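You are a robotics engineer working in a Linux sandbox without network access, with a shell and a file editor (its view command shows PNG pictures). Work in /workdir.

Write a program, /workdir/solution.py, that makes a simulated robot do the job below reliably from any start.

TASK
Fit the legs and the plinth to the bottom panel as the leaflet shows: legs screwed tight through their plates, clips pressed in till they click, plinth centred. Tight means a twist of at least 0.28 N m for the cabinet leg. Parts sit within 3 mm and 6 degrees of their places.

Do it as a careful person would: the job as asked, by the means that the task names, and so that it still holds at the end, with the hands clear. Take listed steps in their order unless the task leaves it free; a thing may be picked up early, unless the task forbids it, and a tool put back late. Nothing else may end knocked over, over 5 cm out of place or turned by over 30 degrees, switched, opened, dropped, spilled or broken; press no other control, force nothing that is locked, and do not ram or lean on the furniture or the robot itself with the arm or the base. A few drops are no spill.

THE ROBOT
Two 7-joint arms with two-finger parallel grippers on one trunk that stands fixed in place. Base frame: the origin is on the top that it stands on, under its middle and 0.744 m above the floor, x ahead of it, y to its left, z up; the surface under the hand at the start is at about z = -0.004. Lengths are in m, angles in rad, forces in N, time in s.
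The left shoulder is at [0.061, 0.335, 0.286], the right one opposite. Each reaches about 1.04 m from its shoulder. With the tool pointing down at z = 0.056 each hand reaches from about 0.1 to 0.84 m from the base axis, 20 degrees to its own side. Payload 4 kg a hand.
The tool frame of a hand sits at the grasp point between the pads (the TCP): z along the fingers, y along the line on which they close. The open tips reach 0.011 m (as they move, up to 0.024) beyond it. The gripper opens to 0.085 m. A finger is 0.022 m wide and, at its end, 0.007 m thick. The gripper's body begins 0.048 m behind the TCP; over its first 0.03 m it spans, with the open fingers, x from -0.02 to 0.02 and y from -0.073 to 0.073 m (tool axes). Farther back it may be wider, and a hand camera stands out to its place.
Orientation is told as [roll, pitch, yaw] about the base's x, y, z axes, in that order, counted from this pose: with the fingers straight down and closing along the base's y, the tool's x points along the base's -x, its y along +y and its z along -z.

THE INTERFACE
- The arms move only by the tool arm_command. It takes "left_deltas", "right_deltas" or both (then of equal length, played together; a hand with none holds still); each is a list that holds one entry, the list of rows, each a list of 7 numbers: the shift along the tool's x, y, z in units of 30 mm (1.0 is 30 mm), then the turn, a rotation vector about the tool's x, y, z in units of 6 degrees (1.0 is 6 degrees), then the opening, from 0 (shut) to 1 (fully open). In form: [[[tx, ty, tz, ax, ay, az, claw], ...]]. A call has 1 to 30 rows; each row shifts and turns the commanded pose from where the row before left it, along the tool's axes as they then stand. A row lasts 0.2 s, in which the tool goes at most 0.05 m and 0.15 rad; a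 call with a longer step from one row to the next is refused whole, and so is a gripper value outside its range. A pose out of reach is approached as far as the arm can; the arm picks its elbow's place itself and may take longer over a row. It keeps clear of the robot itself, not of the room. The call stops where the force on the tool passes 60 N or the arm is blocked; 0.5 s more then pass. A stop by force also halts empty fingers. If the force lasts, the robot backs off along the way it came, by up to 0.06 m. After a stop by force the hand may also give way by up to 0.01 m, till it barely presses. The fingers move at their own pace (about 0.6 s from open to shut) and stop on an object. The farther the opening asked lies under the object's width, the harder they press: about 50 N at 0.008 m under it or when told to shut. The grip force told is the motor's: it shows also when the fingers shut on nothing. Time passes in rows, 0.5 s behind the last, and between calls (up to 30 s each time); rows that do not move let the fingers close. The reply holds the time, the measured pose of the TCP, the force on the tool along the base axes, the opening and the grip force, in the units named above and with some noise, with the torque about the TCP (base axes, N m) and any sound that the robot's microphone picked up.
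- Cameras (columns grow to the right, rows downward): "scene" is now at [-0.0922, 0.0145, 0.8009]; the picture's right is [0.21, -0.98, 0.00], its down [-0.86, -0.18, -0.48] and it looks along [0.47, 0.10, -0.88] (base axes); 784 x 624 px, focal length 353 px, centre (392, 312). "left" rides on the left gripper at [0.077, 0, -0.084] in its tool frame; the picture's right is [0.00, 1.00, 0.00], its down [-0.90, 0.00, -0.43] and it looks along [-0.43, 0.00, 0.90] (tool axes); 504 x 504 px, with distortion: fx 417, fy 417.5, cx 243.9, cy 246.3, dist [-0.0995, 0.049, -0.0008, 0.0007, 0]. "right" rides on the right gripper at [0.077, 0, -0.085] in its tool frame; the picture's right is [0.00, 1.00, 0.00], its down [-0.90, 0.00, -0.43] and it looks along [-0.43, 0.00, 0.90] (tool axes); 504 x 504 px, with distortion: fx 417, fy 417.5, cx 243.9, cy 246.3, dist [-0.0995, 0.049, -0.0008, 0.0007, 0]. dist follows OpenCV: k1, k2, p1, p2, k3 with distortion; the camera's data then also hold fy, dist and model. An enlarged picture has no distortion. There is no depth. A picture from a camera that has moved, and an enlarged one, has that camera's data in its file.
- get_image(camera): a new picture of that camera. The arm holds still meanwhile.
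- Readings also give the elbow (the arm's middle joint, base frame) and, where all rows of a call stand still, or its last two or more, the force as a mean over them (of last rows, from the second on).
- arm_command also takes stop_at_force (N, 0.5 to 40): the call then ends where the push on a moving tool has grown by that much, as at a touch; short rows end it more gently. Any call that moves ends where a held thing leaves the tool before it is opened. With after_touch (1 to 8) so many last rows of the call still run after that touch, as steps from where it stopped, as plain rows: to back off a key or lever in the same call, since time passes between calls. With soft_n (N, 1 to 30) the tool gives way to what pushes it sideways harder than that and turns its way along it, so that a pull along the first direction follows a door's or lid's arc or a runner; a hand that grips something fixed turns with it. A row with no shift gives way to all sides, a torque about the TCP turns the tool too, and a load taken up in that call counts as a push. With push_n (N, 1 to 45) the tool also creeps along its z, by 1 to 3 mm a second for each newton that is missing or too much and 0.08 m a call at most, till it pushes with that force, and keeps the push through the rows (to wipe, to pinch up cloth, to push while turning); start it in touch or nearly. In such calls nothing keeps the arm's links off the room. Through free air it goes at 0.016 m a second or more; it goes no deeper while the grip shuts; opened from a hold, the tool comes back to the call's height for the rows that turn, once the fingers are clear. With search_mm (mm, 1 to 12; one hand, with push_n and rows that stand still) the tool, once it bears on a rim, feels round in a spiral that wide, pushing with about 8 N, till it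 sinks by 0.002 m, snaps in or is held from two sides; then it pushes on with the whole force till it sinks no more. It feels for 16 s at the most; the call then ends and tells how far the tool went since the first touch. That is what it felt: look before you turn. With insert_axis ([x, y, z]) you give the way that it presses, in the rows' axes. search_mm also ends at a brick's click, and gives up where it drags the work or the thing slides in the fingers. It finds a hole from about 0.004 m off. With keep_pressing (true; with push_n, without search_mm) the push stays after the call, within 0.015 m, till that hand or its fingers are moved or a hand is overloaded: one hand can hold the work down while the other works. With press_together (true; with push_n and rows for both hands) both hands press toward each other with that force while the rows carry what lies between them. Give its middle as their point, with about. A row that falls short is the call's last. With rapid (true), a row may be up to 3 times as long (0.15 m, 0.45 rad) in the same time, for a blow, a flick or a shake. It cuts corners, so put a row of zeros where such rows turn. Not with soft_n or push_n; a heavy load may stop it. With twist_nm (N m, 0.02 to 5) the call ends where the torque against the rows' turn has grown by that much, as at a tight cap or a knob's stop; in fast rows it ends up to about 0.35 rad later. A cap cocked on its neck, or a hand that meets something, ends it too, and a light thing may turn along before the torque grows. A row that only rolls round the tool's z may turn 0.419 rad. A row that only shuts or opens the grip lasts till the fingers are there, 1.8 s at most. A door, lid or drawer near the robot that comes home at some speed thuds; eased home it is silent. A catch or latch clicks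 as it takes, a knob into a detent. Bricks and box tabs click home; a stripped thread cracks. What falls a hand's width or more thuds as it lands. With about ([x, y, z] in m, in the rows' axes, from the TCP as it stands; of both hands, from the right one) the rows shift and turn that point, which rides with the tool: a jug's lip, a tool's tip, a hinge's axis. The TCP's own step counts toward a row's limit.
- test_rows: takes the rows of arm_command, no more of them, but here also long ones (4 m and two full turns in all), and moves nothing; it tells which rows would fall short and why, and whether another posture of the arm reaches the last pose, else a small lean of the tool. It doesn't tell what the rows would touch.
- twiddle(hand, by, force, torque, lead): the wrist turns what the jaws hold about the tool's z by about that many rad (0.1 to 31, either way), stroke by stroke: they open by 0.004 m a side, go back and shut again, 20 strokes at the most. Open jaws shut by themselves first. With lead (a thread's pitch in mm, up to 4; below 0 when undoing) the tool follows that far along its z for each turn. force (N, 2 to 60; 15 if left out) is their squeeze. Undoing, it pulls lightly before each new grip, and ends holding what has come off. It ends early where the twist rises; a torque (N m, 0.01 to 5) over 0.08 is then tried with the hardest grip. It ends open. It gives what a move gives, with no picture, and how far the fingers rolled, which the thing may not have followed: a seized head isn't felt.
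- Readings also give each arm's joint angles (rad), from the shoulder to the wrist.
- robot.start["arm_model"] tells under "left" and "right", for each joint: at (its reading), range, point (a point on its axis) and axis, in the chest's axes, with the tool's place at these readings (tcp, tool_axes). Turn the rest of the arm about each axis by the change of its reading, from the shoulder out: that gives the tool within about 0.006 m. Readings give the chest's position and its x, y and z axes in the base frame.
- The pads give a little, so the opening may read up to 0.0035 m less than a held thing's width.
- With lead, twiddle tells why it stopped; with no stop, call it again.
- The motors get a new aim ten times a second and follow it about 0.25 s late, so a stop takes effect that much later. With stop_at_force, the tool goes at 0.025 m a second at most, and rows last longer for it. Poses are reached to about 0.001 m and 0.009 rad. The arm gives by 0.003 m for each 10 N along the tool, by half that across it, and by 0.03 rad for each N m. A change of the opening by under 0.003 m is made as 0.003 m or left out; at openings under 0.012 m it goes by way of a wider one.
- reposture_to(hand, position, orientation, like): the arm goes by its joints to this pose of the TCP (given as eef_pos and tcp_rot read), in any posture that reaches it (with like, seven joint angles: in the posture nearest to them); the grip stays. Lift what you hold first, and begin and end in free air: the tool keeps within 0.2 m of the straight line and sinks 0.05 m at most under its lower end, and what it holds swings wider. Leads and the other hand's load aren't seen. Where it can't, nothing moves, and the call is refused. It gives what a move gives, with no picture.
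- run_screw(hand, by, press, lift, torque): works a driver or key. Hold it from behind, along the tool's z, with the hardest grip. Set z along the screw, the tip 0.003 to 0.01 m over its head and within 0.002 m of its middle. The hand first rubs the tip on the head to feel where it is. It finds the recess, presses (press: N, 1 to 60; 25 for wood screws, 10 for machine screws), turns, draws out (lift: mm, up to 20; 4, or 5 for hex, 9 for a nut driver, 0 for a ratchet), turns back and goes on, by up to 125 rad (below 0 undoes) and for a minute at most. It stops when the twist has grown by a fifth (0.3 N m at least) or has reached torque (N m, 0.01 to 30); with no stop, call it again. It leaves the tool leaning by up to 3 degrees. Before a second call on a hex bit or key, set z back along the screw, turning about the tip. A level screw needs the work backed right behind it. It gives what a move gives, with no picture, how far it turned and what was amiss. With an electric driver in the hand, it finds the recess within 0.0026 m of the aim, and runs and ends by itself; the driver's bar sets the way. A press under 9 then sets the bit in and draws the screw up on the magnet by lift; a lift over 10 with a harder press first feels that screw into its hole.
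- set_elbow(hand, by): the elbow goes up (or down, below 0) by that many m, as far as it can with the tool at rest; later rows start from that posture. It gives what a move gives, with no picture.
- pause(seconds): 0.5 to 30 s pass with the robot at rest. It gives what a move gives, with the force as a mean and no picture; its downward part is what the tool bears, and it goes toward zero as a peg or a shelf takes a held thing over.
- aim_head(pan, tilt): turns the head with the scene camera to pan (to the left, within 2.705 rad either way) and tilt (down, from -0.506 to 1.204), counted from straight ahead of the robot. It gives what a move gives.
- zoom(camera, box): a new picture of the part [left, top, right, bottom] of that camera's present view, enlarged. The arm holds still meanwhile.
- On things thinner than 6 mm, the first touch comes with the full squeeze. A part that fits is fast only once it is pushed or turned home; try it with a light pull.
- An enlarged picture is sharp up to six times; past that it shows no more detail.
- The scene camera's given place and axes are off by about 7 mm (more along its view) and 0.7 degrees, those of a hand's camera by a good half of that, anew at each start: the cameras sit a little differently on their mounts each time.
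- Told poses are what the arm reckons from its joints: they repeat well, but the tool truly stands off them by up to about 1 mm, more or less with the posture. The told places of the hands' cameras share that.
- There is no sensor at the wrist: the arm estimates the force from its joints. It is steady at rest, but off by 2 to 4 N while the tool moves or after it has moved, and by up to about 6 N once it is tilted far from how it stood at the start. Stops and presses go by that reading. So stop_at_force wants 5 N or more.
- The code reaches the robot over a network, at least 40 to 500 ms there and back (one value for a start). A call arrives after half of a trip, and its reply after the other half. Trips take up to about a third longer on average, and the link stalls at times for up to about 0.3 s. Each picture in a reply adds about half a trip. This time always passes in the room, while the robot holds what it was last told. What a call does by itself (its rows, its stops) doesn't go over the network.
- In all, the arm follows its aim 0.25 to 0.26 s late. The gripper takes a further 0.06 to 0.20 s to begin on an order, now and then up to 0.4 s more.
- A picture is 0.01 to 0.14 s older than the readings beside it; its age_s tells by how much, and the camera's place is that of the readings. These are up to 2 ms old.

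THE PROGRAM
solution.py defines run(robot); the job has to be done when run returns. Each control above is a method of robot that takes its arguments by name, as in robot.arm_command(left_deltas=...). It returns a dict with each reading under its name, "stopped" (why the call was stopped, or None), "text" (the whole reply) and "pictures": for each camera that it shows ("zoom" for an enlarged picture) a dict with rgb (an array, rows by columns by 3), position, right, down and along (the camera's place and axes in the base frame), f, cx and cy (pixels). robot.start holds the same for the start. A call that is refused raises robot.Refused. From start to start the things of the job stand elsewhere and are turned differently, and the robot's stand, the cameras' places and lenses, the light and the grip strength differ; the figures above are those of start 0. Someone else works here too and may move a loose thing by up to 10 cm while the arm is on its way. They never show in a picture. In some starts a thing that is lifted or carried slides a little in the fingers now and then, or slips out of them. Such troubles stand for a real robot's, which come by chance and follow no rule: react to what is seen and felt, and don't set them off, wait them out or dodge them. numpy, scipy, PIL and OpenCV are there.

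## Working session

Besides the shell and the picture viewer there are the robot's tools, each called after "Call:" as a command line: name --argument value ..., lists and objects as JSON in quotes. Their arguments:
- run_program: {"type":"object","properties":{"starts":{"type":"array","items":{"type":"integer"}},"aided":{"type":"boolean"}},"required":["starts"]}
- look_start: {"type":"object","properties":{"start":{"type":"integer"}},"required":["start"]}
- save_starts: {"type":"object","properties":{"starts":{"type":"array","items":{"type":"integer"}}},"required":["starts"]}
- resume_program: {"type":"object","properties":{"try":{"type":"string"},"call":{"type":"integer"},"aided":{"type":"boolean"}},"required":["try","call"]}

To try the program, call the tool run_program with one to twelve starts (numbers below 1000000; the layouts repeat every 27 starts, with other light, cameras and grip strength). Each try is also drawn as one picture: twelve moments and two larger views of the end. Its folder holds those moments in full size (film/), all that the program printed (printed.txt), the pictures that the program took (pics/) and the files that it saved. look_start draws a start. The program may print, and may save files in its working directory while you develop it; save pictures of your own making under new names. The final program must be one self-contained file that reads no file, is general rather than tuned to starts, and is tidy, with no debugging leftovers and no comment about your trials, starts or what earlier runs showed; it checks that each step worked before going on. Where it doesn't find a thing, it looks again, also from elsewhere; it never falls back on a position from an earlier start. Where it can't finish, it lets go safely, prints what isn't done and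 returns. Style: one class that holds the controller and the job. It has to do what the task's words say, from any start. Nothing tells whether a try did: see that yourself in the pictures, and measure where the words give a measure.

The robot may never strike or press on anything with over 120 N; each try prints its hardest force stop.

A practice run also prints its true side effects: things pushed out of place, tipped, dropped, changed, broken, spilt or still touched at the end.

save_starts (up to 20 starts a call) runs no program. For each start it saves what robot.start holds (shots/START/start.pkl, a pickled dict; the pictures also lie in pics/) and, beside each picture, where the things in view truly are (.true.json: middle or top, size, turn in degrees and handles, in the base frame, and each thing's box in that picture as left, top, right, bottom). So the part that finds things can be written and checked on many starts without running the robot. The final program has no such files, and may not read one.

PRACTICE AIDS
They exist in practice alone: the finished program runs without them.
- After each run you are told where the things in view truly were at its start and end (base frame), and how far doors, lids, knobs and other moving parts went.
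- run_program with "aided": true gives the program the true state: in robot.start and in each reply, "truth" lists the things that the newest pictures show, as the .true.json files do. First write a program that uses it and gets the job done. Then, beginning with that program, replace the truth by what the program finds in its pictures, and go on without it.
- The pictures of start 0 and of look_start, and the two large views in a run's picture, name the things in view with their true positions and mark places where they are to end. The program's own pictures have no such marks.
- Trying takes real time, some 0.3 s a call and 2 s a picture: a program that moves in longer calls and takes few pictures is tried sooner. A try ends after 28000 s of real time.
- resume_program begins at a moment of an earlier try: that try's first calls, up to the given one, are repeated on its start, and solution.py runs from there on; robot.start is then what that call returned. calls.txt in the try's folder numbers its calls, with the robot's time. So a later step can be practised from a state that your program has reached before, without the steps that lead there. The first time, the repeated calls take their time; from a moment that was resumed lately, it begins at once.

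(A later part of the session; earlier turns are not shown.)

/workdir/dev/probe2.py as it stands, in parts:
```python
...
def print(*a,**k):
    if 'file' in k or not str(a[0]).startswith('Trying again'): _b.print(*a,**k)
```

Call:
run_program --starts '[202,203,206,207,210,236]'

```text
start 202: the program ran to its end; ended at 1593 s after 891 calls; force stops 0; side effects: none; picture: runs/072_start202/film.png
truly, at the start (base frame, m): bottom panel middle [0.327, 0.1, 0.004], turned -101.0 degrees; leg plate middle [0.261, 0.529, 0.01], turned -111.0 degrees; leg plate middle [0.648, 0.398, 0.01], turned 104.0 degrees; leg plate middle [0.213, 0.424, 0.01], turned -94.0 degrees; leg plate middle [0.564, 0.365, 0.01], turned 80.0 degrees; plinth board middle [0.482, 0.096, 0.04], turned -105.0 degrees; cabinet leg middle [0.1, -0.075, 0.012], turned -166.0 degrees; cabinet leg middle [0.383, -0.213, 0.012], turned 132.0 degrees; cabinet leg middle [0.331, -0.103, 0.012], turned 115.0 degrees; cabinet leg middle [0.036, -0.186, 0.012], turned -171.0 degrees; plinth clip middle [0.185, 0.219, 0.005], turned -128.0 degrees; plinth clip middle [0.567, 0.179, 0.005], turned 49.0 degrees; plinth rest middle [0.482, 0.096, 0.009], turned -105.0 degrees; plate holder middle [0.4, 0.391, 0.003], turned -101.0 degrees; leg holder middle [0.269, -0.194, 0.016], turned -101.0 degrees; leaflet middle [0.546, -0.256, 0.128], turned -101.0 degrees
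truly, at the end (base frame, m): bottom panel middle [0.325, 0.096, 0.004], turned -107.0 degrees; leg plate middle [0.241, -0.006, 0.017], turned -107.0 degrees; leg plate middle [0.313, 0.227, 0.018], turned 72.0 degrees; leg plate middle [0.337, -0.035, 0.017], turned -107.0 degrees; leg plate middle [0.408, 0.197, 0.017], turned 72.0 degrees; plinth board middle [0.241, 0.121, 0.054], turned -107.0 degrees; cabinet leg middle [0.406, 0.188, 0.047], turned 177.0 degrees; cabinet leg middle [0.244, 0.003, 0.047], turned 31.0 degrees; cabinet leg middle [0.34, -0.026, 0.047], turned 178.0 degrees; cabinet leg middle [0.31, 0.217, 0.047], turned -100.0 degrees; plinth clip middle [0.226, 0.074, 0.02], turned 73.0 degrees; plinth clip middle [0.255, 0.169, 0.02], turned 73.0 degrees; plinth rest middle [0.482, 0.096, 0.009], turned -105.0 degrees; leg holder middle [0.269, -0.194, 0.016], turned -101.0 degrees; leaflet middle [0.546, -0.256, 0.128], turned -101.0 degrees; plate holder middle [0.4, 0.391, 0.003], turned -101.0 degrees
A leg is tight, with 0.70 N m after 3.0 turns.
A leg is tight, with 0.64 N m after 3.2 turns.
A leg is tight, with 0.69 N m after 3.1 turns.
A leg is tight, with 0.71 N m after 3.1 turns.
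All parts are fitted: 2 clicks were heard, and the plinth is 0.2 mm off centre.

start 203: the program ran to its end; ended at 1591 s after 904 calls; force stops 0; side effects: none; picture: runs/072_start203/film.png
truly, at the start (base frame, m): bottom panel middle [0.35, 0.353, 0.0], turned -47.0 degrees; leg plate middle [0.739, 0.625, 0.006], turned 25.0 degrees; leg plate middle [0.584, 0.695, 0.006], turned 43.0 degrees; leg plate middle [0.68, 0.508, 0.012], turned -135.0 degrees; leg plate middle [0.639, 0.124, 0.006], turned 170.0 degrees; plinth board middle [0.551, 0.19, 0.036], turned -135.0 degrees; cabinet leg middle [0.381, 0.094, 0.009], turned -14.0 degrees; cabinet leg middle [0.15, 0.175, 0.009], turned -88.0 degrees; cabinet leg middle [0.208, 0.292, 0.009], turned 72.0 degrees; cabinet leg middle [0.324, 0.042, 0.009], turned 150.0 degrees; plinth clip middle [0.827, 0.515, 0.002], turned 11.0 degrees; plinth clip middle [0.592, 0.319, 0.002], turned -45.0 degrees; leaflet middle [0.437, -0.126, 0.125], turned -136.0 degrees; leg holder middle [0.204, 0.057, 0.012], turned -135.0 degrees; plinth rest middle [0.551, 0.19, 0.005], turned -135.0 degrees; plate holder middle [0.64, 0.469, -0.001], turned -135.0 degrees
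truly, at the end (base frame, m): bottom panel middle [0.343, 0.364, 0.0], turned -51.0 degrees; leg plate middle [0.226, 0.426, 0.014], turned 129.0 degrees; leg plate middle [0.381, 0.238, 0.014], turned -50.0 degrees; leg plate middle [0.458, 0.302, 0.014], turned -50.0 degrees; leg plate middle [0.304, 0.49, 0.014], turned 129.0 degrees; plinth board middle [0.274, 0.309, 0.051], turned -50.0 degrees; cabinet leg middle [0.31, 0.483, 0.044], turned 77.0 degrees; cabinet leg middle [0.233, 0.419, 0.044], turned -46.0 degrees; cabinet leg middle [0.375, 0.246, 0.044], turned 177.0 degrees; cabinet leg middle [0.452, 0.31, 0.044], turned 150.0 degrees; plinth clip middle [0.307, 0.27, 0.017], turned -50.0 degrees; plinth clip middle [0.243, 0.347, 0.017], turned -51.0 degrees; plinth rest middle [0.551, 0.19, 0.005], turned -135.0 degrees; leg holder middle [0.203, 0.058, 0.012], turned -135.0 degrees; plate holder middle [0.64, 0.469, -0.001], turned -135.0 degrees
Trying again: the leg has been moved
Trying again: the leg is not where it was
A leg is tight, with 0.80 N m after 3.1 turns.
A leg is tight, with 0.87 N m after 3.1 turns.
A leg is tight, with 0.89 N m after 3.0 turns.
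A leg is tight, with 0.66 N m after 3.0 turns.
All parts are fitted: 2 clicks were heard, and the plinth is 0.0 mm off centre.

start 206: the program ran to its end; ended at 1599 s after 805 calls; force stops 0; side effects: none; picture: runs/072_start206/film.png
truly, at the start (base frame, m): bottom panel middle [0.292, 0.0, 0.0], turned 9.0 degrees; leg plate middle [0.271, 0.503, 0.006], turned -176.0 degrees; leg plate middle [0.38, 0.311, 0.012], turned -81.0 degrees; leg plate middle [0.138, 0.213, 0.006], turned 97.0 degrees; leg plate middle [0.306, 0.299, 0.012], turned -81.0 degrees; plinth board middle [0.488, 0.127, 0.036], turned -87.0 degrees; cabinet leg middle [0.507, -0.255, 0.009], turned 160.0 degrees; cabinet leg middle [0.475, -0.164, 0.009], turned -26.0 degrees; cabinet leg middle [0.221, -0.272, 0.009], turned -49.0 degrees; cabinet leg middle [0.287, -0.44, 0.009], turned -180.0 degrees; plinth clip middle [0.53, 0.318, 0.002], turned 45.0 degrees; plinth rest middle [0.488, 0.127, 0.005], turned -87.0 degrees; leg holder middle [0.388, -0.248, 0.012], turned -77.0 degrees; leaflet middle [0.668, -0.187, 0.125], turned -81.0 degrees; plate holder middle [0.301, 0.333, -0.001], turned -81.0 degrees; bush plate middle [0.427, -0.583, -0.002], turned -81.0 degrees
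truly, at the end (base frame, m): bottom panel middle [0.29, 0.001, 0.0], turned 5.0 degrees; leg plate middle [0.174, -0.061, 0.014], turned -175.0 degrees; leg plate middle [0.164, 0.039, 0.014], turned -175.0 degrees; leg plate middle [0.406, 0.062, 0.014], turned 5.0 degrees; leg plate middle [0.416, -0.037, 0.014], turned 6.0 degrees; plinth board middle [0.299, -0.087, 0.05], turned -175.0 degrees; cabinet leg middle [0.183, -0.06, 0.044], turned 54.0 degrees; cabinet leg middle [0.406, -0.038, 0.044], turned 170.0 degrees; cabinet leg middle [0.396, 0.061, 0.044], turned -107.0 degrees; cabinet leg middle [0.173, 0.04, 0.044], turned -149.0 degrees; plinth clip middle [0.348, -0.082, 0.017], turned -175.0 degrees; plinth clip middle [0.248, -0.092, 0.017], turned -174.0 degrees; plinth rest middle [0.488, 0.127, 0.005], turned -87.0 degrees; leg holder middle [0.39, -0.252, 0.012], turned -79.0 degrees; plate holder middle [0.301, 0.333, -0.001], turned -81.0 degrees
A leg is tight, with 1.06 N m after 3.1 turns.
A leg is tight, with 0.85 N m after 3.1 turns.
A leg is tight, with 0.69 N m after 3.0 turns.
A leg is tight, with 1.01 N m after 3.1 turns.
All parts are fitted: 2 clicks were heard, and the plinth is 0.6 mm off centre.

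start 207: the program ran to its end; ended at 1687 s after 925 calls; force stops 0; side effects: none; picture: runs/072_start207/film.png
truly, at the start (base frame, m): bottom panel middle [0.305, -0.15, 0.001], turned 87.0 degrees; leg plate middle [0.547, 0.121, 0.007], turned -23.0 degrees; leg plate middle [0.199, 0.12, 0.009], turned 72.0 degrees; leg plate middle [0.433, 0.312, 0.008], turned 134.0 degrees; leg plate middle [0.148, 0.24, 0.007], turned -166.0 degrees; plinth board middle [0.47, -0.071, 0.037], turned -93.0 degrees; cabinet leg middle [0.46, -0.285, 0.017], turned 169.0 degrees; cabinet leg middle [0.437, -0.388, 0.01], turned -101.0 degrees; cabinet leg middle [0.342, -0.549, 0.01], turned 17.0 degrees; cabinet leg middle [0.039, -0.2, 0.01], turned 100.0 degrees; plinth clip middle [0.406, 0.057, 0.003], turned 163.0 degrees; plinth clip middle [0.346, 0.367, 0.003], turned -108.0 degrees; leaflet middle [0.59, -0.385, 0.126], turned -92.0 degrees; leg holder middle [0.29, -0.403, 0.068], turned 88.0 degrees; plinth rest middle [0.47, -0.071, 0.006], turned -93.0 degrees; plate holder middle [0.328, 0.196, 0.0], turned -92.0 degrees
truly, at the end (base frame, m): bottom panel middle [0.302, -0.146, 0.001], turned 83.0 degrees; leg plate middle [0.338, -0.273, 0.015], turned -97.0 degrees; leg plate middle [0.266, -0.019, 0.015], turned 83.0 degrees; leg plate middle [0.239, -0.262, 0.015], turned -97.0 degrees; leg plate middle [0.366, -0.031, 0.015], turned 84.0 degrees; plinth board middle [0.39, -0.156, 0.051], turned -96.0 degrees; cabinet leg middle [0.265, -0.029, 0.045], turned -19.0 degrees; cabinet leg middle [0.339, -0.263, 0.045], turned 170.0 degrees; cabinet leg middle [0.24, -0.252, 0.045], turned 88.0 degrees; cabinet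 leg middle [0.365, -0.041, 0.045], turned -133.0 degrees; plinth clip middle [0.384, -0.206, 0.018], turned -96.0 degrees; plinth clip middle [0.395, -0.107, 0.018], turned 83.0 degrees; leg holder middle [0.29, -0.403, 0.068], turned 88.0 degrees; plinth rest middle [0.47, -0.071, 0.006], turned -93.0 degrees; plate holder middle [0.328, 0.196, 0.0], turned -92.0 degrees; leaflet middle [0.59, -0.385, 0.126], turned -92.0 degrees
Trying again: stopped (right hand): the held thing left the tool; the commanded pose is now the measured one
Trying again: the leg is not where it was
A leg is tight, with 0.98 N m after 3.1 turns.
A leg is tight, with 0.63 N m after 3.1 turns.
A leg is tight, with 0.79 N m after 3.0 turns.
A leg is tight, with 0.90 N m after 3.0 turns.
All parts are fitted: 2 clicks were heard, and the plinth is 0.4 mm off centre.

start 210: the program ran to its end; ended at 1774 s after 926 calls; force stops 0; side effects: none; picture: runs/072_start210/film.png
truly, at the start (base frame, m): bottom panel middle [0.36, 0.556, 0.004], turned -96.0 degrees; leg plate middle [0.233, 0.887, 0.01], turned 2.0 degrees; leg plate middle [0.591, 0.55, 0.01], turned -70.0 degrees; leg plate middle [0.148, 0.742, 0.01], turned -111.0 degrees; leg plate middle [0.311, 0.983, 0.01], turned 9.0 degrees; plinth board middle [0.514, 0.58, 0.04], turned -96.0 degrees; cabinet leg middle [0.22, 0.277, 0.012], turned 128.0 degrees; cabinet leg middle [0.459, 0.232, 0.012], turned 57.0 degrees; cabinet leg middle [0.505, 0.363, 0.012], turned -4.0 degrees; cabinet leg middle [0.166, 0.133, 0.012], turned 167.0 degrees; plinth clip middle [0.424, 1.044, 0.005], turned -129.0 degrees; bush plate middle [0.294, -0.065, 0.002], turned -96.0 degrees; leg holder middle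 [0.328, 0.258, 0.071], turned -96.0 degrees; jig fence middle [0.373, -0.129, 0.003], turned -96.0 degrees; plinth rest middle [0.514, 0.58, 0.009], turned -96.0 degrees; leaflet middle [0.629, 0.256, 0.128], turned -96.0 degrees
truly, at the end (base frame, m): bottom panel middle [0.359, 0.562, 0.004], turned -98.0 degrees; leg plate middle [0.426, 0.676, 0.017], turned 82.0 degrees; leg plate middle [0.391, 0.434, 0.017], turned -98.0 degrees; leg plate middle [0.326, 0.689, 0.017], turned 82.0 degrees; leg plate middle [0.292, 0.448, 0.017], turned -98.0 degrees; plinth board middle [0.272, 0.575, 0.054], turned -98.0 degrees; cabinet leg middle [0.293, 0.458, 0.047], turned -75.0 degrees; cabinet leg middle [0.424, 0.666, 0.047], turned 85.0 degrees; cabinet leg middle [0.392, 0.444, 0.047], turned -138.0 degrees; cabinet leg middle [0.325, 0.68, 0.047], turned 74.0 degrees; plinth clip middle [0.264, 0.525, 0.02], turned 81.0 degrees; plinth clip middle [0.279, 0.624, 0.02], turned 82.0 degrees; plinth rest middle [0.514, 0.58, 0.009], turned -96.0 degrees; leg holder middle [0.328, 0.258, 0.071], turned -96.0 degrees; plate holder middle [0.407, 0.853, 0.003], turned -96.0 degrees
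A leg is tight, with 0.98 N m after 3.0 turns.
A leg is tight, with 1.12 N m after 3.1 turns.
A leg is tight, with 0.67 N m after 3.1 turns.
A leg is tight, with 1.18 N m after 3.1 turns.
All parts are fitted: 2 clicks were heard, and the plinth is 0.2 mm off centre.

start 236: the program ran to its end; ended at 1613 s after 925 calls; force stops 0; side effects: none; picture: runs/072_start236/film.png
truly, at the start (base frame, m): bottom panel middle [0.237, 0.57, -0.002], turned 39.0 degrees; leg plate middle [0.271, 1.059, 0.004], turned 18.0 degrees; leg plate middle [0.592, 0.84, 0.004], turned 65.0 degrees; leg plate middle [0.177, 0.805, 0.004], turned -12.0 degrees; plinth board middle [0.503, 0.617, 0.034], turned -91.0 degrees; cabinet leg middle [0.409, 0.088, 0.007], turned -37.0 degrees; cabinet leg middle [0.48, 0.372, 0.007], turned -15.0 degrees; cabinet leg middle [0.461, 0.278, 0.007], turned 89.0 degrees; cabinet leg middle [0.173, 0.24, 0.007], turned -138.0 degrees; plinth clip middle [0.125, 0.943, 0.0], turned 123.0 degrees; plinth clip middle [0.37, 1.015, 0.0], turned 137.0 degrees; bush plate middle [0.3, -0.043, -0.004], turned -93.0 degrees; jig fence middle [0.382, -0.103, -0.003], turned -93.0 degrees; leg holder middle [0.32, 0.281, 0.01], turned -93.0 degrees; plinth rest middle [0.503, 0.617, 0.003], turned -91.0 degrees; leaflet middle [0.619, 0.294, 0.123], turned -93.0 degrees
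truly, at the end (base frame, m): bottom panel middle [0.236, 0.573, -0.002], turned 38.0 degrees; leg plate middle [0.172, 0.458, 0.012], turned -142.0 degrees; leg plate middle [0.109, 0.536, 0.012], turned -142.0 degrees; leg plate middle [0.3, 0.687, 0.012], turned 37.0 degrees; leg plate middle [0.363, 0.609, 0.012], turned 39.0 degrees; plinth board middle [0.291, 0.504, 0.048], turned -142.0 degrees; cabinet leg middle [0.179, 0.464, 0.042], turned -86.0 degrees; cabinet leg middle [0.293, 0.681, 0.042], turned -20.0 degrees; cabinet leg middle [0.355, 0.603, 0.042], turned 102.0 degrees; cabinet leg middle [0.117, 0.542, 0.042], turned 27.0 degrees; plinth clip middle [0.251, 0.472, 0.015], turned -141.0 degrees; plinth clip middle [0.33, 0.534, 0.015], turned -141.0 degrees; plinth rest middle [0.503, 0.617, 0.003], turned -91.0 degrees; leg holder middle [0.319, 0.281, 0.01], turned -93.0 degrees; plate holder middle [0.37, 0.879, -0.003], turned -93.0 degrees
Trying again: stopped (left hand): the held thing left the tool; the commanded pose is now the measured one
Trying again: the plate is not where it was
A leg is tight, with 0.93 N m after 3.1 turns.
A leg is tight, with 0.94 N m after 3.0 turns.
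A leg is tight, with 0.89 N m after 3.0 turns.
A leg is tight, with 0.90 N m after 3.0 turns.
Trying again: no way to take the clip to a seat
Trying again: the clip is not where it was
All parts are fitted: 2 clicks were heard, and the plinth is 0.5 mm off centre.
```

```bash
cd /workdir && cmp solution.py tmp/final_069.py && echo same && wc -l solution.py && python3 -c "import ast;ast.parse(open('solution.py').read());print('parses')" && grep -nE "open\(|truth|pickle|imread|imwrite|np\.save|np\.load" solution.py; python3 dev/chk.py <<'EOF'
202: panel [0.325,0.096,0.004] -107; plate [0.241,-0.006,0.017] -107; plate [0.313,0.227,0.018] 72; plate [0.337,-0.035,0.017] -107; plate [0.408,0.197,0.017] 72; plinth [0.241,0.121,0.054] -107; leg [0.406,0.188,0.047]; leg [0.244,0.003,0.047]; leg [0.34,-0.026,0.047]; leg [0.31,0.217,0.047]; clip [0.226,0.074,0.02] 73; clip [0.255,0.169,0.02] 73
203: panel [0.343,0.364,0.0] -51; plate [0.226,0.426,0.014] 129; plate [0.381,0.238,0.014] -50; plate [0.458,0.302,0.014] -50; plate [0.304,0.49,0.014] 129; plinth [0.274,0.309,0.051] -50; leg [0.31,0.483,0.044]; leg [0.233,0.419,0.044]; leg [0.375,0.246,0.044]; leg [0.452,0.31,0.044]; clip [0.307,0.27,0.017] -50; clip [0.243,0.347,0.017] -51
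206: panel [0.29,0.001,0.0] 5; plate [0.174,-0.061,0.014] -175; plate [0.164,0.039,0.014] -175; plate [0.406,0.062,0.014] 5; plate [0.416,-0.037,0.014] 6; plinth [0.299,-0.087,0.05] -175; leg [0.183,-0.06,0.044]; leg [0.406,-0.038,0.044]; leg [0.396,0.061,0.044]; leg [0.173,0.04,0.044]; clip [0.348,-0.082,0.017] -175; clip [0.248,-0.092,0.017] -174
207: panel [0.302,-0.146,0.001] 83; plate [0.338,-0.273,0.015] -97; plate [0.266,-0.019,0.015] 83; plate [0.239,-0.262,0.015] -97; plate [0.366,-0.031,0.015] 84; plinth [0.39,-0.156,0.051] -96; leg [0.265,-0.029,0.045]; leg [0.339,-0.263,0.045]; leg [0.24,-0.252,0.045]; leg [0.365,-0.041,0.045]; clip [0.384,-0.206,0.018] -96; clip [0.395,-0.107,0.018] 83
210: panel [0.359,0.562,0.004] -98; plate [0.426,0.676,0.017] 82; plate [0.391,0.434,0.017] -98; plate [0.326,0.689,0.017] 82; plate [0.292,0.448,0.017] -98; plinth [0.272,0.575,0.054] -98; leg [0.293,0.458,0.047]; leg [0.424,0.666,0.047]; leg [0.392,0.444,0.047]; leg [0.325,0.68,0.047]; clip [0.264,0.525,0.02] 81; clip [0.279,0.624,0.02] 82
236: panel [0.236,0.573,-0.002] 38; plate [0.172,0.458,0.012] -142; plate [0.109,0.536,0.012] -142; plate [0.3,0.687,0.012] 37; plate [0.363,0.609,0.012] 39; plinth [0.291,0.504,0.048] -142; leg [0.179,0.464,0.042]; leg [0.293,0.681,0.042]; leg [0.355,0.603,0.042]; leg [0.117,0.542,0.042]; clip [0.251,0.472,0.015] -141; clip [0.33,0.534,0.015] -141
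EOF
ls -d runs/072_* runs/071_* 2>/dev/null
```

```text
same
2469 solution.py
parses
202 plate 1.5mm 1deg leg 1.2mm 0deg clip 0.8mm 0deg plinth 0.7mm 0deg
203 plate 1.2mm 1deg leg 1.0mm 0deg clip 0.9mm 1deg plinth 1.8mm 1deg
206 plate 0.8mm 1deg leg 0.9mm 0deg clip 1.1mm 1deg plinth 0.7mm 0deg
207 plate 0.9mm 1deg leg 0.7mm 0deg clip 0.9mm 1deg plinth 0.6mm 1deg
210 plate 1.6mm 0deg leg 1.2mm 0deg clip 0.8mm 1deg plinth 0.5mm 0deg
236 plate 1.1mm 1deg leg 0.8mm 0deg clip 1.3mm 1deg plinth 0.3mm 0deg
runs/071_start225
runs/071_start226
runs/071_start227
runs/071_start228
runs/071_start246
runs/071_start251
runs/072_start202
runs/072_start203
runs/072_start206
runs/072_start207
runs/072_start210
runs/072_start236
```

View /workdir/runs/072_start236/film.png

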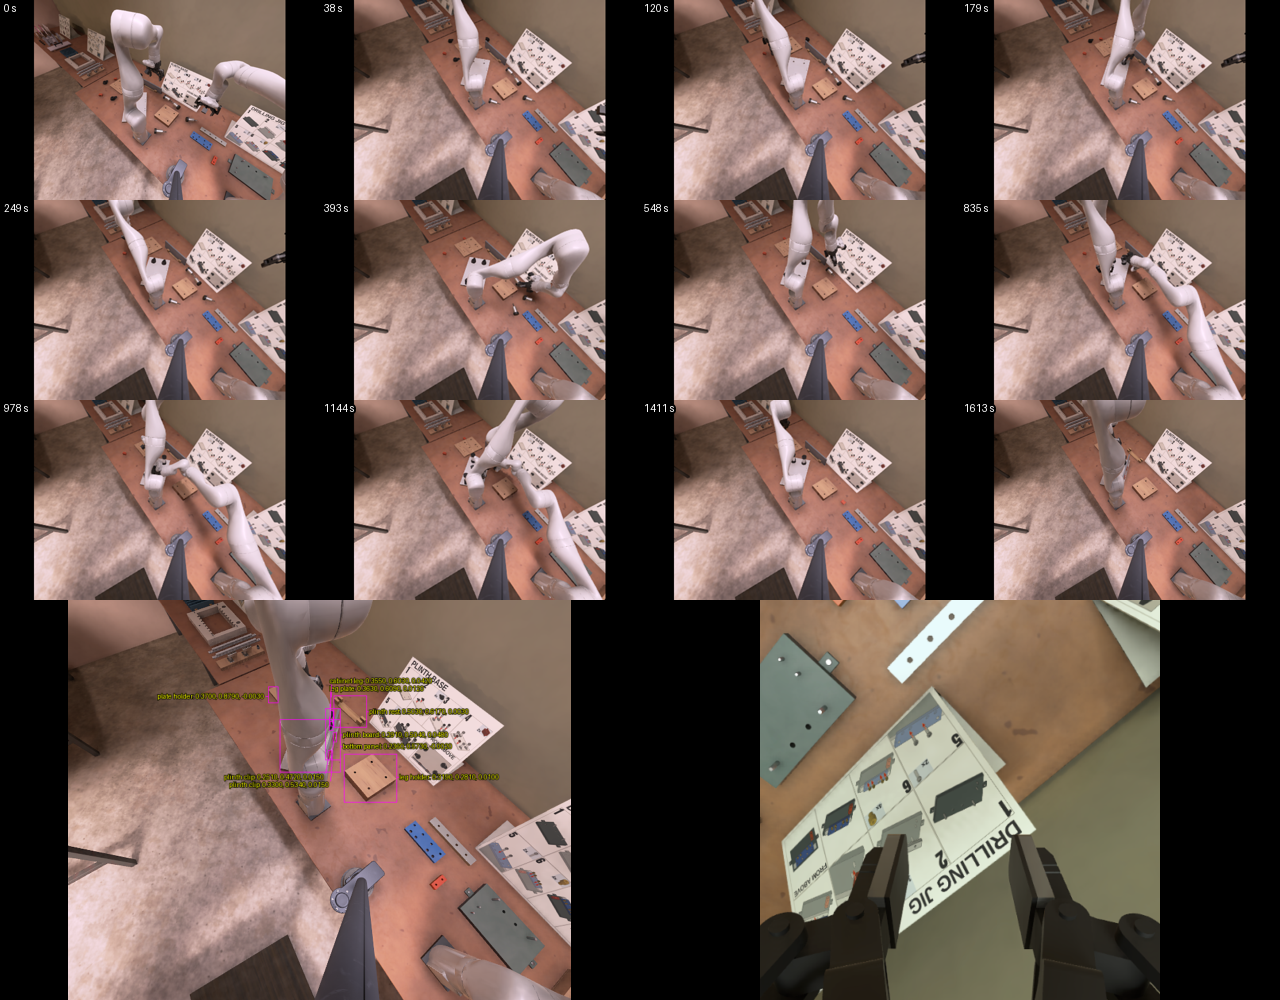

